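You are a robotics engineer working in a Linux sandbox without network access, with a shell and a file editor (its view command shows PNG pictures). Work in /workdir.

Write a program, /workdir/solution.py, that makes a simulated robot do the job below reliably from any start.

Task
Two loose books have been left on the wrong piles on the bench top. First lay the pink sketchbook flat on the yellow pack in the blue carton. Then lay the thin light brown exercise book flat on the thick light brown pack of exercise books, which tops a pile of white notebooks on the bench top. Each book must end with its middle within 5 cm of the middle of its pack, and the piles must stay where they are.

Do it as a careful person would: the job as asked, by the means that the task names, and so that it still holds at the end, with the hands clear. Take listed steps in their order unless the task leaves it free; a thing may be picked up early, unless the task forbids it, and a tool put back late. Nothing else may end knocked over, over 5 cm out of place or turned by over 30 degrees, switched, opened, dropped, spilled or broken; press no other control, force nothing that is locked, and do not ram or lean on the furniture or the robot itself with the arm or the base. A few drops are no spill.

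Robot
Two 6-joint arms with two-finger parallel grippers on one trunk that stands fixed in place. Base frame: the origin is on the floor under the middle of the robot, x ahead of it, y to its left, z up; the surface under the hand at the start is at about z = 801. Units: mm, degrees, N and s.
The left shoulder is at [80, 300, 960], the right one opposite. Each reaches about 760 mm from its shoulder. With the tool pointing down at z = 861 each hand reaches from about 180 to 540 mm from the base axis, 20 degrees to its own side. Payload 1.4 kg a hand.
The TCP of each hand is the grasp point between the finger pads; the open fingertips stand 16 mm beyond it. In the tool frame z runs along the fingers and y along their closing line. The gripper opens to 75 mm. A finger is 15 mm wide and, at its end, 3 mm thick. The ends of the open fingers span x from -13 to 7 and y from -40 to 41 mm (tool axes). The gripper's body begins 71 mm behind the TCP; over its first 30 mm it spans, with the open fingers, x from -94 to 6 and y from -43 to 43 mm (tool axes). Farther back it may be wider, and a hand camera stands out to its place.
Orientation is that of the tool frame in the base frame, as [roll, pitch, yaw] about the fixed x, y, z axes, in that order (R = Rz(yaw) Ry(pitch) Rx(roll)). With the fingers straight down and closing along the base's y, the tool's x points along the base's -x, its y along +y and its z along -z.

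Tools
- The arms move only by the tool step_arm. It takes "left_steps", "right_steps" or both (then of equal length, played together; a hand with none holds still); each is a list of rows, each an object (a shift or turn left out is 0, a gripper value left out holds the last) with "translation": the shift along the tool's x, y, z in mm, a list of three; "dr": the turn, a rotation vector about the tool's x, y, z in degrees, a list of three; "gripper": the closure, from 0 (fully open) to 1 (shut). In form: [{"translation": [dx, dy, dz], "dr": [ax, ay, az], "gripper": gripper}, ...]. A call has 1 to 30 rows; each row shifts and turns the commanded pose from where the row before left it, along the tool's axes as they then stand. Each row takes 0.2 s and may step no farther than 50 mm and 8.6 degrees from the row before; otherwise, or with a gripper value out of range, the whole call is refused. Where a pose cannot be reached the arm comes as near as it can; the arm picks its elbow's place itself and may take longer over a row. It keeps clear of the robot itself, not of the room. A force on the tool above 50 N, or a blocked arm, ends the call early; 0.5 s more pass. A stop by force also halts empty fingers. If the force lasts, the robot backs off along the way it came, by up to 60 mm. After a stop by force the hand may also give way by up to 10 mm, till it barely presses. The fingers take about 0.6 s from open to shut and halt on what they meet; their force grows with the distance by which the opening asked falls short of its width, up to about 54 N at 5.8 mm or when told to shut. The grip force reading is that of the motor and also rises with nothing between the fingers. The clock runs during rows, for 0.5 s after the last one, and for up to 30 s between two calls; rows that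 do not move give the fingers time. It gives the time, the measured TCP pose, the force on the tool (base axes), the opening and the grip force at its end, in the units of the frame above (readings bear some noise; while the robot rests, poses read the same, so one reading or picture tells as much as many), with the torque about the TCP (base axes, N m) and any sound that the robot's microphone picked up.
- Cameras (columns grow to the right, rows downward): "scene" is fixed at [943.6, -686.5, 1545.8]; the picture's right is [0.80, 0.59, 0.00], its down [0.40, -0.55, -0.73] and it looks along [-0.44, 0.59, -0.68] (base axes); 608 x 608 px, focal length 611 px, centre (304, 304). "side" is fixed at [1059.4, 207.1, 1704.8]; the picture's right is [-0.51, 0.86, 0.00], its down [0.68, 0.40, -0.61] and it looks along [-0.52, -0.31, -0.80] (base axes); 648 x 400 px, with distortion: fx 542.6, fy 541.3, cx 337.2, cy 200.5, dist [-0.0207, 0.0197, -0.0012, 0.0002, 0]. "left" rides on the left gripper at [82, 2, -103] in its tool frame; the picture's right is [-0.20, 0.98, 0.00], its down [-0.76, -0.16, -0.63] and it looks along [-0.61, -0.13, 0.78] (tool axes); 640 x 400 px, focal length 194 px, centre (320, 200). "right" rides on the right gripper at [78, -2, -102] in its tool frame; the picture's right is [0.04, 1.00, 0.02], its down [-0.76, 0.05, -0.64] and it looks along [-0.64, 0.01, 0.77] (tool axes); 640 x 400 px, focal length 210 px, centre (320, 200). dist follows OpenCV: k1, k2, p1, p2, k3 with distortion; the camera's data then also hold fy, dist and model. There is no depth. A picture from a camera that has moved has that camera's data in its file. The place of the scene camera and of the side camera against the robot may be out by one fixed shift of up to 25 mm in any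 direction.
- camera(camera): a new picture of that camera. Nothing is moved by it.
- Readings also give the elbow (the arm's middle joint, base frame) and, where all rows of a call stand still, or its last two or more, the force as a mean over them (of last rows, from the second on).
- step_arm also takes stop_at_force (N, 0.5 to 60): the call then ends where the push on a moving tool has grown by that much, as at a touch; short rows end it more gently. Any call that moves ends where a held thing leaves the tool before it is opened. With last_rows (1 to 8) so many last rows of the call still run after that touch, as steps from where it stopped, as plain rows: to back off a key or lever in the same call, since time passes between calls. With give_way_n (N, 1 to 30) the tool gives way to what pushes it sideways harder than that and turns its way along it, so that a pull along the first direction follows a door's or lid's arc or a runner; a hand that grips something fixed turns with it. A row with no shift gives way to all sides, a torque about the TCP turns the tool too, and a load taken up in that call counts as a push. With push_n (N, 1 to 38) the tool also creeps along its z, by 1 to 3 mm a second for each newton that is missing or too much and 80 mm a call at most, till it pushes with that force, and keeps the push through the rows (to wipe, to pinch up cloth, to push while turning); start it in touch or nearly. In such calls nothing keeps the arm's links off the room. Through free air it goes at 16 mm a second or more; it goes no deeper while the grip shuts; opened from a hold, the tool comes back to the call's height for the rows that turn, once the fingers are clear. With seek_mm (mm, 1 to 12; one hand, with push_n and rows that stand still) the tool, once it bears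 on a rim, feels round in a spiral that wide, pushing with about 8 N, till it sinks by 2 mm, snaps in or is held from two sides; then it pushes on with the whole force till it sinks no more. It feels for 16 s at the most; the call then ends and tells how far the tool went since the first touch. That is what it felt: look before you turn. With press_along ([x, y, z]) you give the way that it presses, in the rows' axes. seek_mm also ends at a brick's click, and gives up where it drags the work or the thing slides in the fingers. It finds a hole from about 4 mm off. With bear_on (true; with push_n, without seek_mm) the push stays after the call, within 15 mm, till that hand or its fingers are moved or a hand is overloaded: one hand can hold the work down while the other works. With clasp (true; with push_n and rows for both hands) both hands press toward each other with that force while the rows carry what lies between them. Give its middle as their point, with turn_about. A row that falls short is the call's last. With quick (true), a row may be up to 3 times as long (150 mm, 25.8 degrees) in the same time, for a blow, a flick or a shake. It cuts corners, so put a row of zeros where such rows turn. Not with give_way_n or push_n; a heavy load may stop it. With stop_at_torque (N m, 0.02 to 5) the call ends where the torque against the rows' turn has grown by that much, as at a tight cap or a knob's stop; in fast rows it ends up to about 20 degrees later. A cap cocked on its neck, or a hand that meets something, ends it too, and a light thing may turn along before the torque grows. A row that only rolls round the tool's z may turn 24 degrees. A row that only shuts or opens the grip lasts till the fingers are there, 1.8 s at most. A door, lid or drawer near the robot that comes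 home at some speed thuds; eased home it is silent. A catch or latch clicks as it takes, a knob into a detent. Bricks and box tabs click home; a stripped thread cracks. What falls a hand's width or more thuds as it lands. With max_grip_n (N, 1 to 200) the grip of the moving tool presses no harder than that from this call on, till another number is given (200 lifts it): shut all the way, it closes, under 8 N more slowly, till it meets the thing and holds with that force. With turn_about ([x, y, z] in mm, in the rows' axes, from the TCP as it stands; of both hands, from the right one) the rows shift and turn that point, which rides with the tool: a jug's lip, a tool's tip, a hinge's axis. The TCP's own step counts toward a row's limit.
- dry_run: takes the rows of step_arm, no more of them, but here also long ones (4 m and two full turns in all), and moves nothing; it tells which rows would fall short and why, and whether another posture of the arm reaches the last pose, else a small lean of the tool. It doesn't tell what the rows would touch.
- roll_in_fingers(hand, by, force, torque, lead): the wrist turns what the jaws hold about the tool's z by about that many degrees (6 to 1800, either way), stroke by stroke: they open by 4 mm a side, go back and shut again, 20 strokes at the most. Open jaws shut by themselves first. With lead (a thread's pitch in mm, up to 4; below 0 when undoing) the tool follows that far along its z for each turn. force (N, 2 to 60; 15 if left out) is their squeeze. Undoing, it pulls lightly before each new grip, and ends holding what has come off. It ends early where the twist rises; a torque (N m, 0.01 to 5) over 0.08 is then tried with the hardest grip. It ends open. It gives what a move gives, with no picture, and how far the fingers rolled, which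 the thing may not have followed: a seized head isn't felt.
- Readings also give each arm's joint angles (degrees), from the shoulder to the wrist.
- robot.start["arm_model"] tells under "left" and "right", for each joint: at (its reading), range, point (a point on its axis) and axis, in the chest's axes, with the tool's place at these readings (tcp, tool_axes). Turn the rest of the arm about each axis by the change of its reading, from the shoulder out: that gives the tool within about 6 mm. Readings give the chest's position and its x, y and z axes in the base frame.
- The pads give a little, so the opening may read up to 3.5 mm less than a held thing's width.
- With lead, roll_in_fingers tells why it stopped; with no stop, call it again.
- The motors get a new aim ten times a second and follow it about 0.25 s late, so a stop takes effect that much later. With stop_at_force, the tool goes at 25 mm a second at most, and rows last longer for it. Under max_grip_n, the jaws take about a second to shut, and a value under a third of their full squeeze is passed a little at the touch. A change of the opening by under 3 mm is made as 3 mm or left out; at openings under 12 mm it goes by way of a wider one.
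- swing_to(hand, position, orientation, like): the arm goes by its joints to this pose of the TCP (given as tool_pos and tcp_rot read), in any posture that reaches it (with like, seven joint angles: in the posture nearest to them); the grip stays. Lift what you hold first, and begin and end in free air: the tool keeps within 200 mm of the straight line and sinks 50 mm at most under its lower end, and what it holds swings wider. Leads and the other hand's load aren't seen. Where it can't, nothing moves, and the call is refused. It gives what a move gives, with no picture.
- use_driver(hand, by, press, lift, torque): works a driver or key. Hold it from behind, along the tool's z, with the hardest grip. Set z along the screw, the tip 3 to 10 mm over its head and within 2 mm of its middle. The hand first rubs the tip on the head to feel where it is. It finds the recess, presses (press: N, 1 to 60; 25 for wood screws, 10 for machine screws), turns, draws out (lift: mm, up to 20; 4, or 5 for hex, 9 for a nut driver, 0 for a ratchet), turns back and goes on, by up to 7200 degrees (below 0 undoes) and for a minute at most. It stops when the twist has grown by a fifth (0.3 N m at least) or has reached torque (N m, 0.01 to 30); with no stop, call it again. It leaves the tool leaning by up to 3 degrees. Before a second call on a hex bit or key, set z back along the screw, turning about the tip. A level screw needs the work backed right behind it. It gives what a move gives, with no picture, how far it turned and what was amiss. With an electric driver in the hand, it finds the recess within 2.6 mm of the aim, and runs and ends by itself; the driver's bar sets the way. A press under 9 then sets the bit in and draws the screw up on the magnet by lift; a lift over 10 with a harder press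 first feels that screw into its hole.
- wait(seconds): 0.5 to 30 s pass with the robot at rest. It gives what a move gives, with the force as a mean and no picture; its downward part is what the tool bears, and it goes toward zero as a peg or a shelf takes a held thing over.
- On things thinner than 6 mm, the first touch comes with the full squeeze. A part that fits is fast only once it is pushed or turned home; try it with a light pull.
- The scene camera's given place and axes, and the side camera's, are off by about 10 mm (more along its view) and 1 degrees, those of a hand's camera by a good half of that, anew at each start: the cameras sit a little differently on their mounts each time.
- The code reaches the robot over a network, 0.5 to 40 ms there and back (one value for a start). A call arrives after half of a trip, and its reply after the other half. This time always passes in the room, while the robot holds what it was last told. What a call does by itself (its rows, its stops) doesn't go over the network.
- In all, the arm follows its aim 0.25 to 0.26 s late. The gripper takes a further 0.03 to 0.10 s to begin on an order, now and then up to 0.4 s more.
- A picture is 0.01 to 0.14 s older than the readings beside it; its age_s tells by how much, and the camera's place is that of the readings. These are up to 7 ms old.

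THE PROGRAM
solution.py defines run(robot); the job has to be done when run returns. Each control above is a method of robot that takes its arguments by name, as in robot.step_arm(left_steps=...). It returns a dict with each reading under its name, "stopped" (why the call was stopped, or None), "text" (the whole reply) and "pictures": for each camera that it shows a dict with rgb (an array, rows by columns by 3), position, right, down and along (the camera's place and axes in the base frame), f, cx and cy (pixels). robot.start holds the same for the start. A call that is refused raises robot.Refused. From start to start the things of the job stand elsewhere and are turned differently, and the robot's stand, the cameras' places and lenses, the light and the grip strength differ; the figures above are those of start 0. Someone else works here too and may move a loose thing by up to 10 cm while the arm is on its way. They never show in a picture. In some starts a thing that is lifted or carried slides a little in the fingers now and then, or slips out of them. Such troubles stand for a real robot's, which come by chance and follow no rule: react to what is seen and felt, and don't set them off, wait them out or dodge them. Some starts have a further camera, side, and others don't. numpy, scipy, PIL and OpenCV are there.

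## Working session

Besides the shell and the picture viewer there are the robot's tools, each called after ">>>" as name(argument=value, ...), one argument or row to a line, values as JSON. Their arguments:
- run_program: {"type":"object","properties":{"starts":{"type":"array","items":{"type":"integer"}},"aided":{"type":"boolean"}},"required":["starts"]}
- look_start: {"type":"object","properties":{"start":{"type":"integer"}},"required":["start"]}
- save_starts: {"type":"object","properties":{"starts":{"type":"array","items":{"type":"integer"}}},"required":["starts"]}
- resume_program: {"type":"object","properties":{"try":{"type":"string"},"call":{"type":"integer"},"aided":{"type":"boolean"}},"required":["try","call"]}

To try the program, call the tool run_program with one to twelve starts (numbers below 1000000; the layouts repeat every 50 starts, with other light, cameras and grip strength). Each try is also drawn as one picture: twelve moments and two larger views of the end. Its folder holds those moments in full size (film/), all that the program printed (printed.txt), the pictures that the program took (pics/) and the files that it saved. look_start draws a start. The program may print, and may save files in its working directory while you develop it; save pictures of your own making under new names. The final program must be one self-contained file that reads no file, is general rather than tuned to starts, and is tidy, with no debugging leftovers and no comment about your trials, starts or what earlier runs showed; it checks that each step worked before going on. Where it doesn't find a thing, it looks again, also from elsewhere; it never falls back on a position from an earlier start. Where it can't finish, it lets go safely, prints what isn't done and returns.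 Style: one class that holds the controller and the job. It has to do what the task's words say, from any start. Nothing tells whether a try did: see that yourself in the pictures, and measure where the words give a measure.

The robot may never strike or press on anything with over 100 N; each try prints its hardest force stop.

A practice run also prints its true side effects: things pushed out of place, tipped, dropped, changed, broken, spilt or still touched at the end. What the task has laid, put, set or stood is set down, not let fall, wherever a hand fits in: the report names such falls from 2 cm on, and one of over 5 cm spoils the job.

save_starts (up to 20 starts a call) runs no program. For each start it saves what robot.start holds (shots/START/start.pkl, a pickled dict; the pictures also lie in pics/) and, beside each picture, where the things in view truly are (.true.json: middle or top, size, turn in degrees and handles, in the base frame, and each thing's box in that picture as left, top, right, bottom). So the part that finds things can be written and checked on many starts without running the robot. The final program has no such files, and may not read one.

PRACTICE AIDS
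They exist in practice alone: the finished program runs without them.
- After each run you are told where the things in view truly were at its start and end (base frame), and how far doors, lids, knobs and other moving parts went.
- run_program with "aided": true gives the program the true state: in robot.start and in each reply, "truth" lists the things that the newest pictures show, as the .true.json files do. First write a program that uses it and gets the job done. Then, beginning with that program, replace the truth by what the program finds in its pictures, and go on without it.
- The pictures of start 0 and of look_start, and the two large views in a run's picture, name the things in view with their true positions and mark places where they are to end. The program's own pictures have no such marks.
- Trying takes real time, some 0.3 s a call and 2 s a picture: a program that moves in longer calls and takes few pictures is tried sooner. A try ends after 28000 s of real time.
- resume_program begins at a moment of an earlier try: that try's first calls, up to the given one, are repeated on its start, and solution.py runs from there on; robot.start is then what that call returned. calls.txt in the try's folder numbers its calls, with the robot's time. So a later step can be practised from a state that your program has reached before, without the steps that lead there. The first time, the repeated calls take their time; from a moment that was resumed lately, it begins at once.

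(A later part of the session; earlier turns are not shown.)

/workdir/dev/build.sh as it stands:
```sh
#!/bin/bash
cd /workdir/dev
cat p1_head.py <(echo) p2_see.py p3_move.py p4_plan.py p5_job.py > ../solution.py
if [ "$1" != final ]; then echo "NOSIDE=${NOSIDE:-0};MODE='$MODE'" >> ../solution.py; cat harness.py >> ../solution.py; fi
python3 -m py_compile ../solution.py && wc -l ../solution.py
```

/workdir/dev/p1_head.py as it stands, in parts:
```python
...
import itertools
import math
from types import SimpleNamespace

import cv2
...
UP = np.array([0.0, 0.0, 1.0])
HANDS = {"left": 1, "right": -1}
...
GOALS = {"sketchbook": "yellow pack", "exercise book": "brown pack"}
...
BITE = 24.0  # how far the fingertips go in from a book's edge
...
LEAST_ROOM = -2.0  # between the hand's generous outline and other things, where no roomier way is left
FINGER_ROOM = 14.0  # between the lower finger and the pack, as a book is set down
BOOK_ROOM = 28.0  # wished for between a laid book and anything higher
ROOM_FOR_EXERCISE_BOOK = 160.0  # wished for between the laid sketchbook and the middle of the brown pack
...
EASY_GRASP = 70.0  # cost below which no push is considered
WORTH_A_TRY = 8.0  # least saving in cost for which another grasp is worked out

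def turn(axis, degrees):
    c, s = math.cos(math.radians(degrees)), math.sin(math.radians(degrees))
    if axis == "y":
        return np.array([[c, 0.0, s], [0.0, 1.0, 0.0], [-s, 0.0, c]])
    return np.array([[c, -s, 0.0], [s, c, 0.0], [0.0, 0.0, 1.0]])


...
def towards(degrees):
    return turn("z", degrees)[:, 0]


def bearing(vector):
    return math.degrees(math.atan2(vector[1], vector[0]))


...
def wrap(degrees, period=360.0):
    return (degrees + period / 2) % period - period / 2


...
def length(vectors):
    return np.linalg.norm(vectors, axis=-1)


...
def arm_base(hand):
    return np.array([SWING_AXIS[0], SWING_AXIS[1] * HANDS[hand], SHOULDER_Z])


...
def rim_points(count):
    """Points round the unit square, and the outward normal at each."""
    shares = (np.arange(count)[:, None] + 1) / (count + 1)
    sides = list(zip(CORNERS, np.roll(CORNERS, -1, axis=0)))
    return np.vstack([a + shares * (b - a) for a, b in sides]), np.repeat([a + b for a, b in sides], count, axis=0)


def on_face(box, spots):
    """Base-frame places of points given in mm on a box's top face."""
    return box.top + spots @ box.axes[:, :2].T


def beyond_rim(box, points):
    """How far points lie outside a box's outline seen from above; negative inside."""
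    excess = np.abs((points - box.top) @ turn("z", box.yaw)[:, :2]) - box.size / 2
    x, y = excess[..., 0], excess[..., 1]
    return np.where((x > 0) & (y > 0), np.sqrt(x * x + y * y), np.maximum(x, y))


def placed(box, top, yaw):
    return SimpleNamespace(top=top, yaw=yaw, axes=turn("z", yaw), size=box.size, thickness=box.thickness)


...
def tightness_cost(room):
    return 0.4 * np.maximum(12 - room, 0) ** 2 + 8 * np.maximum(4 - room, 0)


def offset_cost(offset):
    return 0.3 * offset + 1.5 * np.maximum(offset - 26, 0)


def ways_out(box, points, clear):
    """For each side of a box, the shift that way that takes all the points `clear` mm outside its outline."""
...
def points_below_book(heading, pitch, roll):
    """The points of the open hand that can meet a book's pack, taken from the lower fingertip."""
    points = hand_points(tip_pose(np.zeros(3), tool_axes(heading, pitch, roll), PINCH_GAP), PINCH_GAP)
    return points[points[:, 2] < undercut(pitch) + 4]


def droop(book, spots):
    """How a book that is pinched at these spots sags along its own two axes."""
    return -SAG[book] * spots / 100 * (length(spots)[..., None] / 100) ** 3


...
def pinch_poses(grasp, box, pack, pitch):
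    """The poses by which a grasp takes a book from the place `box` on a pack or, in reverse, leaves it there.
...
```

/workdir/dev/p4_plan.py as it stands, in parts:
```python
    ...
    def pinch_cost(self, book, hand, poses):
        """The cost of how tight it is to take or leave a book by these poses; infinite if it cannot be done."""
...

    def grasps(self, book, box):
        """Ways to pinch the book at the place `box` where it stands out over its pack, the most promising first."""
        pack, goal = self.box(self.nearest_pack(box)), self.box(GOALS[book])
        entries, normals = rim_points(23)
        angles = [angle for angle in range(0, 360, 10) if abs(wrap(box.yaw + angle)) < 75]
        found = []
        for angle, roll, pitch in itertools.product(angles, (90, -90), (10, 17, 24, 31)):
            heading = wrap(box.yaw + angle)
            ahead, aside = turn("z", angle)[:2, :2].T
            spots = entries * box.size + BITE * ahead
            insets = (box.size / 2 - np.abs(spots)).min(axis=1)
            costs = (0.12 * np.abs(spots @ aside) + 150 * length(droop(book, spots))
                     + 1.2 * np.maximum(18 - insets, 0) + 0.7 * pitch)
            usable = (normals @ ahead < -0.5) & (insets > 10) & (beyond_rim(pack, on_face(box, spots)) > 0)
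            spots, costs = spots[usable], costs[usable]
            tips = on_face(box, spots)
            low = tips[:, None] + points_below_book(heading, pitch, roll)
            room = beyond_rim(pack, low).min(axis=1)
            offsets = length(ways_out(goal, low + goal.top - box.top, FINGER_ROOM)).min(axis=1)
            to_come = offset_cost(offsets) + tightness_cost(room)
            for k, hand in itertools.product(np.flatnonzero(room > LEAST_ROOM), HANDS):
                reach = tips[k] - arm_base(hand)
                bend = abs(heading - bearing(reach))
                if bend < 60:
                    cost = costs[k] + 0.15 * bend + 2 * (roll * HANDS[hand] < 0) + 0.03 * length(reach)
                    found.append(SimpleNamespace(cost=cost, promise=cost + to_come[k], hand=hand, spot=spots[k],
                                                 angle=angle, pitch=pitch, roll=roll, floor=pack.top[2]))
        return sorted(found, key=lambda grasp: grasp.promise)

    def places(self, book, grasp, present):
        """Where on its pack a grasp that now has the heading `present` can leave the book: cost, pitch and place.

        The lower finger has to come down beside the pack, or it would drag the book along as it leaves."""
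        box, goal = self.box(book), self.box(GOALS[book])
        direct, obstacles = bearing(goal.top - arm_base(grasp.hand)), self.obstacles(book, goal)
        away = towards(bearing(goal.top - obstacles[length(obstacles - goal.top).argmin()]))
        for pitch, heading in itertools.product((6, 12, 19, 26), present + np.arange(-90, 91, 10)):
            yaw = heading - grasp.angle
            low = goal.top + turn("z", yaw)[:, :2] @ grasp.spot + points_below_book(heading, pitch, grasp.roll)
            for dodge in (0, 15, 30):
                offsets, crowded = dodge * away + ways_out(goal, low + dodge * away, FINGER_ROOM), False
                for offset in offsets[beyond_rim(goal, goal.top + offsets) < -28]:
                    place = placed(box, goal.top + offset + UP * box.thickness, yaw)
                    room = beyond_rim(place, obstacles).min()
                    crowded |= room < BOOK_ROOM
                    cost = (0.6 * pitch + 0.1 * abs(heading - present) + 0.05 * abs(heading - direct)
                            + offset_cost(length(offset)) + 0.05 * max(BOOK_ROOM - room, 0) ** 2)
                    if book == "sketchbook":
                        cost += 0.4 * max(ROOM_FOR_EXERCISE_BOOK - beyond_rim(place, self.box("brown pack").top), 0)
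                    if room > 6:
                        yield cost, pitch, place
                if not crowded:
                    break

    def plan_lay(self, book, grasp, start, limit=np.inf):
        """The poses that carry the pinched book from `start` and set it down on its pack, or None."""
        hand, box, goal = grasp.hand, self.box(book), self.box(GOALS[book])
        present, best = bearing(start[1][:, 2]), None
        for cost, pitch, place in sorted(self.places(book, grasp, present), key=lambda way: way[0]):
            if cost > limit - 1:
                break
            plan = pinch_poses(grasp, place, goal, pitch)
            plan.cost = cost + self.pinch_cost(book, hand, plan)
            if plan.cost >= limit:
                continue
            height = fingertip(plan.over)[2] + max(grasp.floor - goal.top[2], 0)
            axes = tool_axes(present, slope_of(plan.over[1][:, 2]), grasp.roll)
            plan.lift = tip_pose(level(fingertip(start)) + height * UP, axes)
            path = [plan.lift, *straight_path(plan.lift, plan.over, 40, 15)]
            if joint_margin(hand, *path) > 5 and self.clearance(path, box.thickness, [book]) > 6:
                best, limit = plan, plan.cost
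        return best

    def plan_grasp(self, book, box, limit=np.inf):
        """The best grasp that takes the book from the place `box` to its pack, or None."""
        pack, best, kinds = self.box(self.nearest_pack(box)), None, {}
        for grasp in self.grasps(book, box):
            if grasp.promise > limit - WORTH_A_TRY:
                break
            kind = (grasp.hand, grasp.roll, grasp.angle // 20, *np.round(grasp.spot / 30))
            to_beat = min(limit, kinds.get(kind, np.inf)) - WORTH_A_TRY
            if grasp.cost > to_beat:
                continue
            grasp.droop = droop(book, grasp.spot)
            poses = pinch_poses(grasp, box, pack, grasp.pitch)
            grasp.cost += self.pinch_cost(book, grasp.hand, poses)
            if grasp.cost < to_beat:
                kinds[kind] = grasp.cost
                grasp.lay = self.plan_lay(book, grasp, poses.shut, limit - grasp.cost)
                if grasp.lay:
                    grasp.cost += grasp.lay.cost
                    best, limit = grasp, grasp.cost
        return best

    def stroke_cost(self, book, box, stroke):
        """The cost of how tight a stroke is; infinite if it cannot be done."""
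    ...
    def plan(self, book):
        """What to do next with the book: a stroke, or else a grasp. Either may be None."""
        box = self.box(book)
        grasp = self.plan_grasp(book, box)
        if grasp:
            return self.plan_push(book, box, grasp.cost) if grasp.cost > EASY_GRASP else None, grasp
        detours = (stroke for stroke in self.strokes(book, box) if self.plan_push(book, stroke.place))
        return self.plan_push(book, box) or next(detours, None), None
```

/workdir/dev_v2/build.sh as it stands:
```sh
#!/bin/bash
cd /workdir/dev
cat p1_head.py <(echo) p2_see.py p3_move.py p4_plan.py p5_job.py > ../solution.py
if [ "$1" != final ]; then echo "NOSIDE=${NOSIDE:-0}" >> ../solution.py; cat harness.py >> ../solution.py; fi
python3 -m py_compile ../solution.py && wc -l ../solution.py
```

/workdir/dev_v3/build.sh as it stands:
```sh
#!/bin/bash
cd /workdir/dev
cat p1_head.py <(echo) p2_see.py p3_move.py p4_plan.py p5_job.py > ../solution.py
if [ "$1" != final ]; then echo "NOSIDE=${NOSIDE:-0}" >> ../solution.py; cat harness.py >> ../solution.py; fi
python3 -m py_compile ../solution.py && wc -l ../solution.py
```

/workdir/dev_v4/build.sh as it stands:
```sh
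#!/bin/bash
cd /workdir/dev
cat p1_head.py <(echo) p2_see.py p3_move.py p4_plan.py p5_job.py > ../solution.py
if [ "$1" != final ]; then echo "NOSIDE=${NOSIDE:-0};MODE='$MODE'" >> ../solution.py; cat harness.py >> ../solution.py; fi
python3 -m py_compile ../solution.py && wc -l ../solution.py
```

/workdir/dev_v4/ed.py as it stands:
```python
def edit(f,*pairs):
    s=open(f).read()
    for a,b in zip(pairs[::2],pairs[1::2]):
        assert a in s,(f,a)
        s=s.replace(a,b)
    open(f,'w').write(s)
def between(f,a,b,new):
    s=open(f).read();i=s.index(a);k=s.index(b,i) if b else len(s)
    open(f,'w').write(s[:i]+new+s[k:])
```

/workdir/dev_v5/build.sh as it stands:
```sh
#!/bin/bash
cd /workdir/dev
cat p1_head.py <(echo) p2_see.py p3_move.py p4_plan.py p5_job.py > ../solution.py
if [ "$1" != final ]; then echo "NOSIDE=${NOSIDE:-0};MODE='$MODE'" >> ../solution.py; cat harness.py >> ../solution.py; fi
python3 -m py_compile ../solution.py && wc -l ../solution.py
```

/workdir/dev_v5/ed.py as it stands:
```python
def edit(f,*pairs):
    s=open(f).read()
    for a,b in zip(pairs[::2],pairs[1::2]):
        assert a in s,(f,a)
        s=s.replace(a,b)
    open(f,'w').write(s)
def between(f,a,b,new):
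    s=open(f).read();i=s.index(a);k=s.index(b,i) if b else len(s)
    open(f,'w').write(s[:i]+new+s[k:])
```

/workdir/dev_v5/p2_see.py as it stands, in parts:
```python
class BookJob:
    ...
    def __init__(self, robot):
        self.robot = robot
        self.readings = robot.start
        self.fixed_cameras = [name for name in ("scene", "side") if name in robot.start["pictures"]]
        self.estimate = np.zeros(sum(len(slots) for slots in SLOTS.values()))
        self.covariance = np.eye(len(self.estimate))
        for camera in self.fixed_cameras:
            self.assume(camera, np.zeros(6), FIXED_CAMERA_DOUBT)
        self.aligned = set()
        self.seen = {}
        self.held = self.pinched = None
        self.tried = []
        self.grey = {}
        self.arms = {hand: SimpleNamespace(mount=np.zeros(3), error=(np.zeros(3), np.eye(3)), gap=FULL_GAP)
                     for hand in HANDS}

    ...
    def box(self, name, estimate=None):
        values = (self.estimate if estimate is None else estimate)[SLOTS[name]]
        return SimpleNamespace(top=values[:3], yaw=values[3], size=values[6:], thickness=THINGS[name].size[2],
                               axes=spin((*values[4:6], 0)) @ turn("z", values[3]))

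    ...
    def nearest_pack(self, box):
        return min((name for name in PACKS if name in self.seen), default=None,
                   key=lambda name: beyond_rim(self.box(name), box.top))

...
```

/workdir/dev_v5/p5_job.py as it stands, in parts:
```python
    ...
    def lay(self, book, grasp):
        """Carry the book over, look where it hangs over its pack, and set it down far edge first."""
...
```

```bash
cd /workdir/dev && sed -i 's/WORTH_A_TRY = 8.0/WORTH_A_TRY = 1.0/' p1_head.py; cat > cmp.sh <<'E'
export OMP_NUM_THREADS=1; (python3 t_plan.py $(seq 0 19) > /tmp/a2.txt & python3 t_plan.py $(seq 20 39) > /tmp/b2.txt; wait); cat /tmp/a2.txt /tmp/b2.txt | sed 's/  */ /g' > /tmp/new.txt; diff <(sed -E 's/ [0-9]+s( |$)/ /g;s/\[-?[0-9]+>/[/' /tmp/old.txt) <(sed -E 's/ [0-9]+s( |$)/ /g;s/\[-?[0-9]+>/[/' /tmp/new.txt) | grep '^>' ; grep -o -E ' [0-9]+s( |$)' /tmp/new.txt | tr -d '\n' | tr -s ' '
E
bash cmp.sh
```

```text
> 0 [ 696 -133] oh117 73 l+ [ 56 -76] hd-24 lv22 p31 lay6/6 o25 (7yell)(14yell) | 48 r+ [ 0 -69] hd0 lv-0 p10 lay10/6 o21 (10blue)(14brow) 
> 1 [694 -46] oh134 49 l+ [ 56 -76] hd-6 lv22 p10 lay4/6 o26 (11brow)(14yell) | 51 r+ [ 15 -69] hd0 lv-15 p10 lay20/6 o20 (10blue)(14brow) 
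> 3 [657 -7] oh124 69 l+ [ 52 -83] hd3 lv60 p10 lay33/12 o25 (8yell)(14yell) | 46 r+ [ 0 -69] hd2 lv-0 p10 lay22/6 o20 (10blue)(14brow) 
> 4 [684 106] oh-114 60 r+ [-10 -77] hd35 lv-17 p10 lay75/6 o15 (16brow)(15yell) | 61 r+ [-19 -69] hd7 lv31 p10 lay7/6 o28 (9blue)(14brow) 
> 6 [666 125] oh-12 [72 l -113/40 sk0 p36 r4] 57 l+ [-58 76] hd-9 lv-44 p10 lay41/6 o15 (10brow)(11brow) | 64 r+ [ 48 -72] hd26 lv-6 p10 lay56/6 o4 (9blue)(8note) 
> 7 [677 -64] oh180 45 r+ [ 53 -81] hd30 lv12 p10 lay70/6 o15 (17brow)(18disp) | 81 r- [ 60 -69] hd-5 lv-60 p10 lay5/12 o20 (10blue)(14brow) 
> 9 [612 17] oh-34 [71 l -135/40 sk24 p36 r7] 48 r+ [-56 76] hd12 lv22 p10 lay12/6 o26 (10brow)(14yell) | 52 r+ [ 22 -69] hd3 lv-23 p10 lay33/6 o18 (10blue)(14brow) 
> 10 [642 200] oh-23 [66 l -125/40 sk8 p36 r4] 47 l+ [-56 79] hd-1 lv-10 p10 lay-1/6 o22 (9brow)(14yell) | 57 r+ [ 33 -72] hd29 lv7 p10 lay49/6 o12 (9blue)(14brow) 
> 11 [643 -73] oh74 [66 r 153/25 sk-24 p36 r-4] 43 r+ [59 73] hd19 lv-1 p10 lay69/6 o0 (13brow)(17yell) | 48 r+ [ -7 -69] hd-2 lv8 p10 lay-12/6 o22 (10blue)(14brow) 
> 14 [652 171] oh38 [78 l 118/25 sk-0 p28 r-3] 54 l- [58 76] hd15 lv44 p10 lay15/6 o27 (10brow)(14yell) | 82 r+ [ 52 -74] hd47 lv8 p10 lay27/6 o28 (9blue)(14brow) 
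> 15 [ 695 -157] oh112 73 r- [ 51 -79] hd1 lv69 p10 lay41/12 o30 (9brow)(14yell) | 49 r+ [ 0 -69] hd-1 lv-0 p10 lay9/6 o20 (10blue)(14brow) 
> 18 [708 16] oh91 [77 l -100/95 sk0 p32 r0] 48 r+ [54 79] hd20 lv-42 p10 lay50/6 o0 (11exer)(14disp) | 50 r+ [ 0 -69] hd-7 lv-0 p10 lay-7/6 o20 (9blue)(14brow) 
> 22 [690 14] oh47 [65 r 127/40 sk-0 p28 r-7] 46 l+ [50 79] hd-0 lv4 p10 lay-0/6 o26 (10brow)(14yell) | 70 r+ [-41 -69] hd15 lv53 p10 lay15/12 o24 (9blue)(14brow) 
> 23 [660 49] oh13 [76 l -88/40 sk0 p36 r7] 61 r+ [-56 79] hd39 lv-10 p17 lay59/6 o15 (7brow)(22disp) | 87 l+ [-59 -74] hd-43 lv-2 p17 lay-3/6 o24 (10blue)(14brow) 
> 24 [670 -25] oh33 [68 r 111/25 sk0 p36 r-4] 58 r+ [58 76] hd7 lv44 p10 lay27/6 o26 (11brow)(14yell) | 75 r+ [-52 -69] hd3 lv53 p10 lay3/12 o25 (10blue)(14brow) 
> 25 [661 -92] oh-8 [80 l -108/40 sk0 p36 r8] 66 r- [-64 76] hd0 lv-50 p10 lay40/12 o15 (12brow)(13brow) | 74 r+ [ 55 -72] hd26 lv-12 p10 lay56/6 o0 (9blue)(14brow) 
> 27 [622 137] oh6 [67 l -94/55 sk0 p36 r6] 51 r+ [-50 79] hd32 lv-4 p10 lay52/6 o15 (8exer)(15yell) | 87 l+ [-59 -74] hd-47 lv-2 p17 lay-7/6 o23 (10blue)(14brow) 
> 29 [684 -10] oh-123 43 r+ [-50 -79] hd16 lv4 p10 lay86/6 o1 (16brow)(14yell) | 61 r- [-30 -69] hd3 lv30 p10 lay3/12 o25 (10blue)(14brow) 
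> 30 [713 85] oh-175 46 r+ [ 53 -81] hd34 lv12 p10 lay74/6 o15 (16brow)(20yell) | 78 r+ [ 55 -72] hd33 lv-12 p10 lay53/12 o9 (9blue)(14brow) 
> 31 [565 -62] oh-24 [60 l -126/40 sk0 p40 r4] 44 r+ [-56 76] hd18 lv22 p10 lay8/6 o25 (11brow)(14yell) | 58 r+ [ 33 -72] hd24 lv7 p10 lay54/6 o9 (9blue)(14brow) 
> 33 [547 2] oh166 44 r+ [ 53 -81] hd15 lv12 p10 lay15/6 o22 (16brow)(14yell) | 58 r+ [ 37 -70] hd25 lv-11 p10 lay55/6 o10 (8blue)(8note) 
> 34 [658 82] oh-136 43 r+ [ 35 -77] hd52 lv-7 p10 lay72/6 o15 (15brow)(15yell) | 76 r+ [-49 -69] hd10 lv61 p10 lay20/12 o25 (9blue)(14brow) 
> 35 [665 4] oh27 [66 r 106/25 sk0 p36 r-4] 56 l- [58 76] hd2 lv44 p10 lay-48/6 o4 (10brow)(14yell) | 75 r+ [-49 -69] hd3 lv61 p10 lay3/12 o24 (9blue)(14brow) 
> 36 [782 -25] oh130 65 l+ [ 54 -79] hd-1 lv42 p10 lay19/6 o26 (7yell)(14yell) | 51 r+ [ 7 -69] hd4 lv-8 p10 lay14/6 o22 (10blue)(14brow) 
 4s 0s 0s 0s 7s 0s 1s 0s 1s 1s 0s 0s 6s 0s 0s 2s 7s 0s 6s 0s 6s 0s 5s 0s 0s 0s 0s 0s 7s 2s 4s 0s 4s 0s 7s 0s 4s 0s 5s 0s 5s 0s 14s 3s 5s 1s 7s 2s 5s 1s 6s 2s 0s 0s 7s 2s 0s 1s 0s 0s 0s 1s 10s 0s 6s 0s 0s 0s 0s 3s 5s 2s 0s 0s 5s 0s 9s 2s 0s 0s
```

```bash
cd /workdir/dev && python3 - <<'E'
from ed import *
edit('p4_plan.py',"to_come = offset_cost(offsets) + tightness_cost(room)","to_come = (offset_cost(offsets) + tightness_cost(room)) / 3",
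"if grasp.promise > limit - WORTH_A_TRY:","if grasp.promise > limit:")
edit('p1_head.py',"WORTH_A_TRY = 1.0","WORTH_A_TRY = 2.0")
E
bash cmp.sh
```

```text
> 1 [694 -46] oh134 49 l+ [ 56 -76] hd-6 lv22 p10 lay4/6 o26 (11brow)(14yell) | 50 r+ [ 7 -69] hd0 lv-8 p10 lay20/6 o22 (10blue)(14brow) 
> 2 [645 -1] oh48 [59 r 127/25 sk-8 p36 r-4] 45 l+ [56 76] hd-17 lv-22 p10 lay-17/6 o25 (12brow)(14yell) | 59 r+ [-15 -69] hd-7 lv15 p10 lay-17/6 o29 (10blue)(14brow) 
> 3 [657 -7] oh124 67 l+ [ 51 -79] hd13 lv69 p10 lay-37/6 o20 (10brow)(10disp) | 46 r+ [ 0 -69] hd2 lv-0 p10 lay22/6 o20 (10blue)(14brow) 
> 4 [684 106] oh-114 48 r+ [-56 -79] hd25 lv10 p10 lay85/6 o0 (16brow)(15brow) | 67 r+ [-19 -69] hd7 lv31 p10 lay7/6 o28 (9blue)(14brow) 
> 6 [666 125] oh-12 [67 l -113/55 sk0 p36 r10] 49 r+ [-53 81] hd27 lv12 p10 lay67/6 o15 (19exer)(24disp) | 56 r+ [ 21 -70] hd16 lv3 p10 lay56/6 o18 (8blue)(12note) 
> 7 [677 -64] oh180 41 r+ [ 44 -79] hd20 lv1 p10 lay60/6 o15 (16brow)(11disp) | 61 r+ [ 15 -69] hd-5 lv-15 p10 lay45/12 o28 (10blue)(11blue) 
> 9 [612 17] oh-34 [71 l -135/40 sk24 p36 r7] 48 r+ [-56 76] hd12 lv22 p10 lay12/6 o26 (10brow)(14yell) | 48 r+ [ 7 -69] hd3 lv-8 p10 lay33/6 o21 (10blue)(14brow) 
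> 10 [642 200] oh-23 [66 l -125/40 sk8 p36 r4] 47 l+ [-56 79] hd-1 lv-10 p10 lay-1/6 o22 (9brow)(14yell) | 55 r+ [ 29 -70] hd19 lv-4 p10 lay39/6 o17 (8blue)(14brow) 
> 14 [652 171] oh38 [78 l 118/25 sk-0 p28 r-3] 54 l- [58 76] hd15 lv44 p10 lay15/6 o27 (10brow)(14yell) | 84 r+ [ 48 -72] hd37 lv-6 p10 lay27/6 o32 (8blue)(14brow) 
> 16 [672 -54] oh-22 [82 l -123/55 sk32 p28 r11] 47 r+ [-53 81] hd18 lv12 p10 lay78/6 o15 (17brow)(21yell) | 54 r+ [ 7 -69] hd4 lv-8 p10 lay44/6 o22 (10blue)(14brow) 
> 17 [627 45] oh-66 [73 l -76/25 sk0 p36 r-2] 59 r+ [-51 -75] hd12 lv-75 p10 lay42/12 o6 (11exer)(14yell) | 47 r+ [ 0 -69] hd0 lv-0 p10 lay10/6 o20 (10blue)(14brow) 
> 18 [708 16] oh91 [77 l -100/95 sk0 p32 r0] 48 r+ [54 79] hd20 lv-42 p10 lay50/6 o0 (11exer)(14disp) | 50 r+ [ 0 -69] hd-7 lv-0 p10 lay-7/6 o20 (9blue)(14brow) 
> 20 [689 -16] oh63 [71 r 142/25 sk-16 p32 r-5] 49 l+ [56 76] hd-3 lv-22 p10 lay-3/6 o25 (10brow)(14yell) | 53 r+ [-15 -69] hd3 lv15 p10 lay-7/6 o26 (10blue)(14brow) 
> 21 [614 -42] oh23 [93 r -78/40 sk0 p36 r8] 77 r+ [-56 79] hd50 lv-10 p17 lay60/6 o15 (4exer)(23yell) | 70 r+ [ 45 -69] hd-1 lv-45 p10 lay49/12 o19 (10blue)(12blue) 
> 22 [690 14] oh47 [65 r 127/40 sk-0 p28 r-7] 46 l+ [50 79] hd-0 lv4 p10 lay-0/6 o26 (10brow)(14yell) | 72 r+ [-27 -72] hd35 lv60 p10 lay15/12 o23 (9blue)(14brow) 
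> 23 [660 49] oh13 [76 l -88/40 sk0 p36 r7] 61 r+ [-56 79] hd39 lv-10 p17 lay59/6 o15 (7brow)(22disp) | 69 r+ [ 45 -69] hd-3 lv-45 p10 lay47/12 o13 (10blue)(10blue) 
> 24 [670 -25] oh33 [66 r 111/25 sk0 p36 r-4] 56 l- [58 76] hd7 lv44 p10 lay-43/6 o2 (11brow)(14yell) | 76 r+ [-41 -69] hd13 lv53 p10 lay3/6 o27 (9blue)(14brow) 
> 25 [661 -92] oh-8 [66 l -108/55 sk0 p32 r11] 46 r+ [-56 79] hd23 lv-10 p10 lay63/6 o15 (15brow)(17brow) | 56 r+ [ -7 -69] hd-4 lv8 p10 lay66/6 o22 (10blue)(9note) 
> 27 [622 137] oh6 [63 l -94/55 sk0 p36 r6] 46 r+ [-44 79] hd32 lv1 p10 lay62/6 o15 (10brow)(11brow) | 66 r+ [ 15 -69] hd-7 lv-15 p10 lay53/12 o27 (9blue)(12blue) 
> 29 [684 -10] oh-123 43 r+ [-50 -79] hd16 lv4 p10 lay86/6 o1 (16brow)(14yell) | 67 r- [-22 -69] hd3 lv23 p10 lay3/12 o31 (10blue)(14brow) 
> 30 [713 85] oh-175 46 r+ [ 53 -81] hd34 lv12 p10 lay74/6 o15 (16brow)(20yell) | 61 r+ [ 15 -69] hd3 lv-15 p10 lay53/12 o26 (10blue)(14brow) 
> 31 [565 -62] oh-24 [60 l -126/40 sk0 p40 r4] 44 r+ [-56 76] hd18 lv22 p10 lay8/6 o25 (11brow)(14yell) | 54 r+ [-10 -69] hd-16 lv-1 p10 lay44/6 o21 (9blue)(14brow) 
> 33 [547 2] oh166 44 r+ [ 53 -81] hd15 lv12 p10 lay15/6 o22 (16brow)(14yell) | 53 r+ [-10 -69] hd-5 lv-1 p10 lay55/6 o21 (9blue)(14brow) 
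> 34 [658 82] oh-136 43 r+ [ 35 -77] hd52 lv-7 p10 lay72/6 o15 (15brow)(15yell) | 76 r+ [-45 -70] hd20 lv67 p10 lay20/12 o20 (8blue)(14brow) 
> 35 [665 4] oh27 [66 r 106/25 sk0 p36 r-4] 56 l- [58 76] hd2 lv44 p10 lay-48/6 o4 (10brow)(14yell) | 72 r+ [-34 -72] hd23 lv66 p10 lay3/12 o22 (9blue)(14brow) 
> 36 [782 -25] oh130 65 l+ [ 54 -79] hd-1 lv42 p10 lay19/6 o26 (7yell)(14yell) | 51 r+ [ 7 -69] hd4 lv-8 p10 lay14/6 o22 (10blue)(14brow) 
> 37 [674 76] oh57 [70 r 136/25 sk-16 p28 r-5] 48 l- [59 73] hd1 lv-1 p10 lay1/6 o24 (11brow)(14yell) | 60 r+ [-26 -69] hd11 lv38 p10 lay1/6 o22 (9blue)(14brow) 
> 38 [637 19] oh11 [78 l -90/40 sk0 p36 r7] 63 r+ [-56 79] hd37 lv-10 p17 lay67/6 o15 (7brow)(20brow) | 68 r+ [ 45 -69] hd-3 lv-45 p10 lay37/12 o19 (10blue)(14brow) 
> 39 [626 -70] oh134 50 l+ [ 53 -81] hd-17 lv12 p10 lay3/12 o24 (12yell)(14yell) | 52 r+ [ 7 -69] hd-7 lv-8 p17 lay23/6 o21 (9blue)(14brow) 
 1s 0s 1s 0s 9s 1s 1s 0s 1s 2s 1s 0s 10s 0s 0s 0s 10s 0s 11s 0s 10s 1s 6s 0s 0s 0s 0s 0s 10s 4s 1s 0s 7s 0s 9s 0s 7s 0s 6s 1s 7s 0s 18s 3s 7s 2s 10s 1s 8s 3s 8s 0s 1s 0s 10s 1s 1s 2s 1s 2s 1s 0s 13s 1s 9s 1s 1s 0s 1s 5s 8s 4s 1s 0s 6s 1s 11s 1s 1s 0s
```

```bash
cd /workdir/dev && cp /tmp/new.txt /tmp/old.txt && python3 - <<'E'
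from ed import *
between('p4_plan.py',"    def grasps(","    def places(",'''    def grasps(self, book, box):
        """Ways to pinch the book at the place `box` where it stands out over its pack, the firmest first."""
        pack, (entries, normals) = self.box(self.nearest_pack(box)), rim_points(23)
        angles = [angle for angle in range(0, 360, 10) if abs(wrap(box.yaw + angle)) < 75]
        found = []
        for angle, roll, pitch in itertools.product(angles, (90, -90), (10, 17, 24, 31)):
            heading = wrap(box.yaw + angle)
            ahead, aside = turn("z", angle)[:2, :2].T
            spots = entries * box.size + BITE * ahead
            tips, insets = on_face(box, spots), (box.size / 2 - np.abs(spots)).min(axis=1)
            costs = (0.12 * np.abs(spots @ aside) + 150 * length(droop(book, spots))
                     + 1.2 * np.maximum(18 - insets, 0) + 0.7 * pitch)
            usable = np.flatnonzero((normals @ ahead < -0.5) & (insets > 10) & (beyond_rim(pack, tips) > 0))
            room = beyond_rim(pack, tips[usable, None] + points_below_book(heading, pitch, roll)).min(axis=1)
            for k, hand in itertools.product(usable[room > LEAST_ROOM], HANDS):
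                reach = tips[k] - arm_base(hand)
                bend = abs(heading - bearing(reach))
                if bend < 60:
                    cost = costs[k] + 0.15 * bend + 2 * (roll * HANDS[hand] < 0) + 0.03 * length(reach)
                    found.append(SimpleNamespace(cost=cost, hand=hand, spot=spots[k], angle=angle, pitch=pitch,
                                                 roll=roll, floor=pack.top[2]))
        return sorted(found, key=lambda grasp: grasp.cost)

''')
edit('p4_plan.py',"""            if grasp.promise > limit:
                break
""","","to_beat = min(limit, kinds.get(kind, np.inf)) - WORTH_A_TRY","to_beat = min(limit - EASY_LAY, kinds.get(kind, np.inf) - 2)")
edit('p1_head.py',"WORTH_A_TRY = 2.0  # least saving in cost for which another grasp is worked out","EASY_LAY = 10.0  # about the least that setting a book down costs")
E
bash cmp.sh
```

```text
> 1 [694 -46] oh134 49 l+ [ 56 -76] hd-6 lv22 p10 lay4/6 o26 (11brow)(14yell) | 49 r+ [ 0 -69] hd0 lv-0 p10 lay20/6 o24 (10blue)(14brow) 
> 4 [684 106] oh-114 48 r+ [-50 -79] hd25 lv4 p10 lay75/6 o0 (16brow)(17yell) | 61 r+ [-19 -69] hd7 lv31 p10 lay7/6 o28 (9blue)(14brow) 
> 5 [657 133] oh152 43 l- [ 50 -79] hd-8 lv-4 p10 lay2/6 o25 (15brow)(14yell) | 53 r+ [ 10 -69] hd10 lv1 p10 lay40/6 o22 (9blue)(14brow) 
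> 6 [666 125] oh-12 [68 l -113/55 sk0 p36 r6] 50 l+ [-43 76] hd-17 lv-44 p10 lay33/6 o15 (11brow)(15yell) | 56 r+ [ 10 -69] hd6 lv1 p10 lay56/6 o21 (9blue)(9note) 
> 8 [673 -78] oh103 [84 r -89/95 sk8 p28 r0] 50 r+ [51 79] hd11 lv-69 p10 lay61/12 o1 (13exer)(14yell) | 46 r+ [ 0 -69] hd2 lv-0 p10 lay2/6 o20 (10blue)(14brow) 
> 9 [612 17] oh-34 [71 l -135/40 sk24 p36 r7] 48 r+ [-56 76] hd12 lv22 p10 lay12/6 o26 (10brow)(14yell) | 48 r+ [ 0 -69] hd3 lv-0 p10 lay33/6 o23 (10blue)(14brow) 
> 10 [642 200] oh-23 [66 l -125/40 sk8 p36 r4] 47 l+ [-56 79] hd-1 lv-10 p10 lay-1/6 o22 (9brow)(14yell) | 54 r+ [ 10 -69] hd9 lv1 p10 lay39/6 o24 (9blue)(14brow) 
> 11 [643 -73] oh74 [65 r 153/25 sk-24 p36 r-4] 43 r+ [56 79] hd29 lv10 p10 lay79/6 o0 (10brow)(22disp) | 48 r+ [ 0 -69] hd-2 lv-0 p10 lay-12/6 o24 (10blue)(14brow) 
> 15 [ 695 -157] oh112 66 l+ [ 51 -79] hd1 lv69 p10 lay-49/12 o10 (9brow)(14yell) | 51 r+ [-10 -69] hd-11 lv-1 p10 lay9/6 o19 (9blue)(14brow) 
> 16 [672 -54] oh-22 [82 l -123/55 sk32 p28 r11] 47 r+ [-56 42] hd28 lv-4 p10 lay78/6 o25 (14brow)(12brow) | 56 r+ [-10 -69] hd-6 lv-1 p10 lay44/6 o22 (9blue)(14brow) 
> 18 [708 16] oh91 [77 l -100/95 sk0 p32 r0] 48 r+ [54 71] hd20 lv-35 p10 lay50/12 o5 (10brow)(14yell) | 50 r+ [ 0 -69] hd-7 lv-0 p10 lay-7/6 o20 (9blue)(14brow) 
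> 19 [701 -21] oh52 [69 r 131/40 sk-8 p32 r-8] 48 l+ [53 81] hd-7 lv-12 p10 lay-7/6 o23 (10yell)(14yell) | 67 r- [-15 -69] hd0 lv15 p10 lay-10/12 o30 (10blue)(13sket) 
> 22 [690 14] oh47 [65 r 127/40 sk-0 p28 r-7] 46 l+ [50 79] hd-0 lv4 p10 lay-0/6 o26 (10brow)(14yell) | 73 r+ [-19 -72] hd35 lv53 p10 lay15/12 o27 (9blue)(14brow) 
> 24 [670 -25] oh33 [66 r 111/25 sk0 p36 r-4] 56 l- [58 76] hd7 lv44 p10 lay-43/6 o2 (11brow)(14yell) | 79 r+ [-49 -69] hd13 lv61 p10 lay3/6 o20 (9blue)(14brow) 
> 25 [661 -92] oh-8 [66 l -108/55 sk0 p32 r11] 46 r+ [-56 79] hd23 lv-10 p10 lay63/6 o15 (15brow)(17brow) | 54 r+ [ 0 -69] hd-4 lv-0 p10 lay56/6 o25 (10blue)(14brow) 
> 26 [652 126] oh127 66 l- [ 51 -83] hd26 lv83 p10 lay-34/6 o0 (15brow)(16yell) | 49 r+ [ 10 -69] hd13 lv1 p10 lay23/6 o19 (9blue)(14brow) 
> 28 [610 -59] oh-127 43 r+ [-29 -77] hd23 lv1 p10 lay83/6 o6 (15brow)(14yell) | 65 r+ [-45 -69] hd-5 lv45 p10 lay15/12 o23 (10blue)(14brow) 
> 29 [684 -10] oh-123 43 r+ [-29 -77] hd26 lv1 p10 lay96/6 o7 (16brow)(14yell) | 67 r- [-19 -69] hd13 lv31 p10 lay3/12 o27 (9blue)(14brow) 
> 30 [713 85] oh-175 45 r+ [ 44 -79] hd24 lv1 p10 lay64/6 o18 (15brow)(14yell) | 61 r+ [ 15 -69] hd3 lv-15 p10 lay53/12 o26 (10blue)(14brow) 
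> 32 [ 621 -102] oh56 [60 r 135/25 sk-0 p40 r-3] 45 r+ [56 79] hd12 lv10 p10 lay82/6 o0 (11brow)(20yell) | 58 r- [-15 -69] hd-4 lv15 p10 lay-14/12 o26 (9blue)(14brow) 
> 33 [547 2] oh166 45 r+ [ 56 -76] hd25 lv22 p10 lay25/6 o26 (10brow)(14yell) | 53 r+ [-10 -69] hd-5 lv-1 p10 lay55/6 o21 (9blue)(14brow) 
> 34 [658 82] oh-136 48 r+ [-29 -77] hd12 lv1 p10 lay82/6 o15 (15brow)(16yell) | 74 r+ [-45 -70] hd20 lv67 p10 lay20/12 o20 (8blue)(14brow) 
> 35 [665 4] oh27 [66 r 106/25 sk0 p36 r-4] 56 l- [58 76] hd2 lv44 p10 lay-48/6 o4 (10brow)(14yell) | 74 r+ [-45 -70] hd13 lv67 p10 lay3/12 o20 (9blue)(14brow) 
> 36 [782 -25] oh130 65 l+ [ 54 -79] hd-1 lv42 p10 lay19/6 o26 (7yell)(14yell) | 50 r+ [ 0 -69] hd4 lv-0 p10 lay24/6 o21 (10blue)(14brow) 
> 37 [674 76] oh57 [72 r 136/25 sk-16 p28 r-5] 50 l+ [56 76] hd-9 lv-22 p10 lay-9/12 o25 (10brow)(14yell) | 59 r+ [-19 -69] hd11 lv31 p10 lay1/6 o27 (9blue)(14brow) 
> 39 [626 -70] oh134 50 l+ [ 53 -81] hd-17 lv12 p10 lay3/12 o24 (12yell)(14yell) | 54 r+ [-10 -69] hd-17 lv-1 p10 lay23/6 o21 (8blue)(14brow) 
 1s 0s 0s 0s 7s 1s 1s 0s 1s 1s 0s 0s 10s 0s 1s 1s 10s 0s 8s 0s 8s 0s 6s 0s 0s 0s 0s 0s 10s 3s 1s 0s 6s 0s 7s 0s 7s 0s 6s 1s 6s 0s 18s 3s 7s 2s 10s 2s 8s 3s 7s 0s 1s 0s 9s 2s 1s 2s 0s 1s 1s 1s 11s 1s 6s 0s 1s 0s 1s 4s 7s 3s 1s 0s 5s 0s 10s 1s 1s 0s
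```

```bash
cd /workdir/dev && python3 - <<'E'
from ed import *
between('p4_plan.py',"    def plan_grasp(","    def stroke_cost(",'''    def plan_grasp(self, book, box, limit=np.inf):
        """The best grasp that takes the book from the place `box` to its pack, or None."""
        pack, best = self.box(self.nearest_pack(box)), None
        for grasp in self.grasps(book, box):
            if grasp.cost + EASY_LAY > limit:
                break
            grasp.droop = droop(book, grasp.spot)
            poses = pinch_poses(grasp, box, pack, grasp.pitch)
            grasp.cost += self.pinch_cost(book, grasp.hand, poses)
            grasp.lay = grasp.cost + EASY_LAY < limit and self.plan_lay(book, grasp, poses.shut, limit - grasp.cost)
            if grasp.lay:
                grasp.cost += grasp.lay.cost
                best, limit = grasp, grasp.cost
        return best

''')
E
bash cmp.sh
```

```text
> 1 [694 -46] oh134 49 l+ [ 56 -76] hd-6 lv22 p10 lay4/6 o26 (11brow)(14yell) | 49 r+ [ 0 -69] hd0 lv-0 p10 lay20/6 o24 (10blue)(14brow) 
> 2 [645 -1] oh48 [59 r 127/25 sk-8 p36 r-4] 45 l+ [56 76] hd-17 lv-22 p10 lay-17/6 o25 (12brow)(14yell) | 58 r+ [-30 -69] hd-7 lv30 p10 lay-7/6 o25 (10blue)(14brow) 
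> 4 [684 106] oh-114 47 r+ [-44 -79] hd25 lv-1 p10 lay75/6 o0 (16brow)(15yell) | 60 r+ [-22 -69] hd-3 lv23 p10 lay7/6 o28 (10blue)(14brow) 
> 5 [657 133] oh152 43 l- [ 50 -79] hd-8 lv-4 p10 lay2/6 o25 (15brow)(14yell) | 53 r+ [ 10 -69] hd10 lv1 p10 lay40/6 o22 (9blue)(14brow) 
> 6 [666 125] oh-12 [67 l -113/40 sk0 p36 r4] 52 r+ [-54 79] hd41 lv42 p10 lay61/6 o24 (11brow)(14yell) | 56 r+ [ 10 -69] hd6 lv1 p10 lay56/6 o21 (9blue)(9note) 
> 8 [673 -78] oh103 [84 r -89/95 sk8 p28 r0] 50 r+ [51 79] hd11 lv-69 p10 lay61/12 o1 (13exer)(14yell) | 46 r+ [ 0 -69] hd2 lv-0 p10 lay2/6 o20 (10blue)(14brow) 
> 9 [612 17] oh-34 [71 l -135/40 sk24 p36 r7] 48 r+ [-56 76] hd12 lv22 p10 lay12/6 o26 (10brow)(14yell) | 48 r+ [ 0 -69] hd3 lv-0 p10 lay33/6 o23 (10blue)(14brow) 
> 10 [642 200] oh-23 [66 l -125/40 sk8 p36 r4] 47 l+ [-56 79] hd-1 lv-10 p10 lay-1/6 o22 (9brow)(14yell) | 54 r+ [ 10 -69] hd9 lv1 p10 lay39/6 o24 (9blue)(14brow) 
> 11 [643 -73] oh74 [65 r 153/25 sk-24 p36 r-4] 43 r+ [56 79] hd29 lv10 p10 lay79/6 o0 (10brow)(22disp) | 48 r+ [ 0 -69] hd-2 lv-0 p10 lay-12/6 o24 (10blue)(14brow) 
> 14 [652 171] oh38 [78 l 118/25 sk-0 p28 r-3] 54 l- [58 76] hd15 lv44 p10 lay15/6 o27 (10brow)(14yell) | 82 r+ [ 52 -74] hd47 lv8 p10 lay27/6 o28 (9blue)(14brow) 
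> 16 [672 -54] oh-22 [82 l -123/55 sk32 p28 r11] 47 r+ [-56 42] hd28 lv-4 p10 lay78/6 o25 (14brow)(12brow) | 53 r+ [ 0 -69] hd4 lv-0 p10 lay44/6 o23 (10blue)(14brow) 
> 18 [708 16] oh91 [77 l -100/95 sk0 p32 r0] 48 r+ [54 71] hd20 lv-35 p10 lay50/12 o5 (10brow)(14yell) | 50 r+ [ 0 -69] hd-7 lv-0 p10 lay-7/6 o20 (9blue)(14brow) 
> 21 [614 -42] oh23 [93 r -78/40 sk0 p36 r8] 77 r+ [-56 79] hd50 lv-10 p17 lay60/6 o15 (4exer)(23yell) | 67 r+ [ 37 -69] hd-1 lv-38 p10 lay49/12 o25 (10blue)(15blue) 
> 22 [690 14] oh47 [65 r 127/40 sk-0 p28 r-7] 46 l+ [50 79] hd-0 lv4 p10 lay-0/6 o26 (10brow)(14yell) | 71 r+ [-30 -70] hd25 lv53 p10 lay15/12 o26 (8blue)(14brow) 
> 23 [660 49] oh13 [76 l -88/40 sk0 p36 r7] 61 r+ [-56 79] hd39 lv-10 p17 lay59/6 o15 (7brow)(22disp) | 64 r+ [ 30 -69] hd-3 lv-30 p10 lay47/12 o24 (10blue)(14brow) 
> 24 [670 -25] oh33 [66 r 111/25 sk0 p36 r-4] 56 l- [58 76] hd7 lv44 p10 lay-43/6 o2 (11brow)(14yell) | 74 r+ [-22 -74] hd43 lv66 p10 lay13/12 o26 (10blue)(14brow) 
> 25 [661 -92] oh-8 [66 l -108/55 sk0 p32 r11] 46 r+ [-56 79] hd23 lv-10 p10 lay63/6 o15 (15brow)(17brow) | 54 r+ [ 0 -69] hd-4 lv-0 p10 lay56/6 o25 (10blue)(14brow) 
> 28 [610 -59] oh-127 41 r+ [-50 -79] hd13 lv4 p10 lay83/6 o0 (15brow)(11brow) | 63 r+ [-37 -69] hd-5 lv38 p17 lay5/6 o25 (10blue)(14brow) 
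> 29 [684 -10] oh-123 43 r+ [-29 -77] hd26 lv1 p10 lay96/6 o7 (16brow)(14yell) | 61 r- [-30 -69] hd3 lv30 p10 lay3/12 o25 (10blue)(14brow) 
> 30 [713 85] oh-175 45 r+ [ 44 -79] hd24 lv1 p10 lay64/6 o18 (15brow)(14yell) | 61 r+ [ 15 -69] hd3 lv-15 p10 lay53/12 o26 (10blue)(14brow) 
> 31 [565 -62] oh-24 [61 l -126/40 sk0 p40 r4] 45 r+ [-56 67] hd18 lv16 p10 lay58/6 o26 (10brow)(14yell) | 52 r+ [ 0 -69] hd-6 lv-0 p17 lay44/6 o22 (10blue)(14brow) 
> 34 [658 82] oh-136 43 r+ [ 29 -77] hd52 lv-1 p10 lay72/6 o17 (15brow)(14yell) | 74 r+ [-10 -77] hd50 lv66 p10 lay20/12 o23 (12blue)(14brow) 
> 35 [665 4] oh27 [66 r 106/25 sk0 p36 r-4] 56 l- [58 76] hd2 lv44 p10 lay-48/6 o4 (10brow)(14yell) | 71 r+ [-38 -70] hd13 lv60 p10 lay3/12 o26 (9blue)(14brow) 
> 36 [782 -25] oh130 65 l+ [ 54 -79] hd-1 lv42 p10 lay19/6 o26 (7yell)(14yell) | 50 r+ [ 0 -69] hd4 lv-0 p10 lay24/6 o21 (10blue)(14brow) 
> 37 [674 76] oh57 [70 r 136/25 sk-16 p28 r-5] 48 l- [59 73] hd1 lv-1 p10 lay1/6 o24 (11brow)(14yell) | 59 r+ [-19 -69] hd11 lv31 p10 lay1/6 o27 (9blue)(14brow) 
> 38 [637 19] oh11 [78 l -90/40 sk0 p36 r7] 63 r+ [-56 79] hd37 lv-10 p17 lay67/6 o15 (7brow)(20brow) | 62 r+ [ 30 -69] hd-3 lv-30 p10 lay47/12 o23 (10blue)(13blue) 
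> 39 [626 -70] oh134 50 l+ [ 53 -81] hd-17 lv12 p10 lay3/12 o24 (12yell)(14yell) | 51 r+ [ 0 -69] hd-7 lv-0 p17 lay23/6 o22 (9blue)(14brow) 
 1s 0s 0s 0s 7s 2s 2s 0s 2s 5s 1s 0s 10s 1s 1s 5s 10s 0s 12s 0s 10s 1s 6s 0s 0s 0s 0s 0s 10s 26s 1s 0s 8s 1s 7s 0s 7s 0s 5s 4s 6s 0s 16s 12s 6s 11s 9s 10s 8s 15s 8s 1s 1s 0s 9s 11s 2s 11s 1s 5s 4s 4s 12s 1s 6s 1s 2s 1s 2s 24s 7s 16s 2s 0s 6s 2s 11s 6s 1s 0s
```

```bash
cd /workdir/dev && cp /tmp/new.txt /tmp/old.txt && python3 - <<'E'
from ed import *
between('p4_plan.py',"    def places(","    def plan_lay(",'''    def places(self, book, grasp, present, limit):
        """Where on its pack a grasp that now has the heading `present` can leave the book: cost, pitch and place.

        The lower finger has to come down beside the pack, or it would drag the book along as it leaves."""
        box, goal, brown_pack = self.box(book), self.box(GOALS[book]), self.box("brown pack")
        direct, obstacles = bearing(goal.top - arm_base(grasp.hand)), self.obstacles(book, goal)
        away = towards(bearing(goal.top - obstacles[length(obstacles - goal.top).argmin()]))
        for pitch, heading in itertools.product((6, 12, 19, 26), present + np.arange(-90, 91, 10)):
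            effort = 0.6 * pitch + 0.1 * abs(heading - present) + 0.05 * abs(heading - direct)
            if effort > limit:
                continue
            yaw = heading - grasp.angle
            low = goal.top + turn("z", yaw)[:, :2] @ grasp.spot + points_below_book(heading, pitch, grasp.roll)
            for dodge in (0, 15, 30):
                offsets, crowded = dodge * away + ways_out(goal, low + dodge * away, FINGER_ROOM), False
                for offset in offsets[beyond_rim(goal, goal.top + offsets) < -28]:
                    place = placed(box, goal.top + offset + UP * box.thickness, yaw)
                    room = beyond_rim(place, obstacles).min()
                    crowded |= room < BOOK_ROOM
                    cost = effort + offset_cost(length(offset)) + 0.05 * max(BOOK_ROOM - room, 0) ** 2
                    if book == "sketchbook":
                        cost += 0.4 * max(ROOM_FOR_EXERCISE_BOOK - beyond_rim(place, brown_pack.top), 0)
                    if room > 6:
                        yield cost, pitch, place
                if not crowded:
                    break

''')
edit('p4_plan.py',"self.places(book, grasp, present)","self.places(book, grasp, present, limit)",
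"            if grasp.cost + EASY_LAY > limit:\n","            if grasp.cost + EASY_LAY > limit or time.process_time() > self.deadline:\n",
"""        box = self.box(book)
        grasp = self.plan_grasp(book, box)
""","""        box, self.deadline = self.box(book), time.process_time() + PLANNING_TIME
        grasp = self.plan_grasp(book, box)
""")
edit('p1_head.py',"import math\n","import math\nimport time\n","EASY_LAY = 10.0  # about the least that setting a book down costs\n","EASY_LAY = 10.0  # about the least that setting a book down costs\nPLANNING_TIME = 300.0  # seconds after which the search for the next action ends\n")
edit('p2_see.py',"        self.tried = []\n","        self.tried = []\n        self.deadline = np.inf\n")
E
bash cmp.sh; echo; time OMP_NUM_THREADS=1 python3 t_mc.py 10 21 23
```

```text
 1s 0s 0s 0s 7s 1s 1s 0s 1s 2s 1s 0s 8s 1s 0s 2s 9s 0s 7s 0s 7s 0s 5s 0s 0s 0s 0s 0s 9s 20s 1s 0s 5s 0s 6s 0s 6s 0s 5s 2s 5s 0s 16s 7s 6s 7s 8s 4s 7s 10s 6s 0s 1s 0s 8s 5s 1s 7s 0s 3s 1s 2s 10s 0s 5s 1s 1s 1s 1s 18s 7s 10s 1s 0s 5s 1s 10s 3s 1s 0s
21 p17/3e p17/2b p31/1b p31/5b p17/3b pp17/3e p31/5b p24/2e p31/5b p31/6b
23 p17/6e p31/6b p10/3e p31/4e p31/8e p10/4e p10/5e p17/6e p10/6b p31/6b
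real	3m6.051s
user	5m37.576s
sys	0m0.425s
```

```bash
cd /workdir/dev && ./build.sh
```

```text
1245 ../solution.py
```

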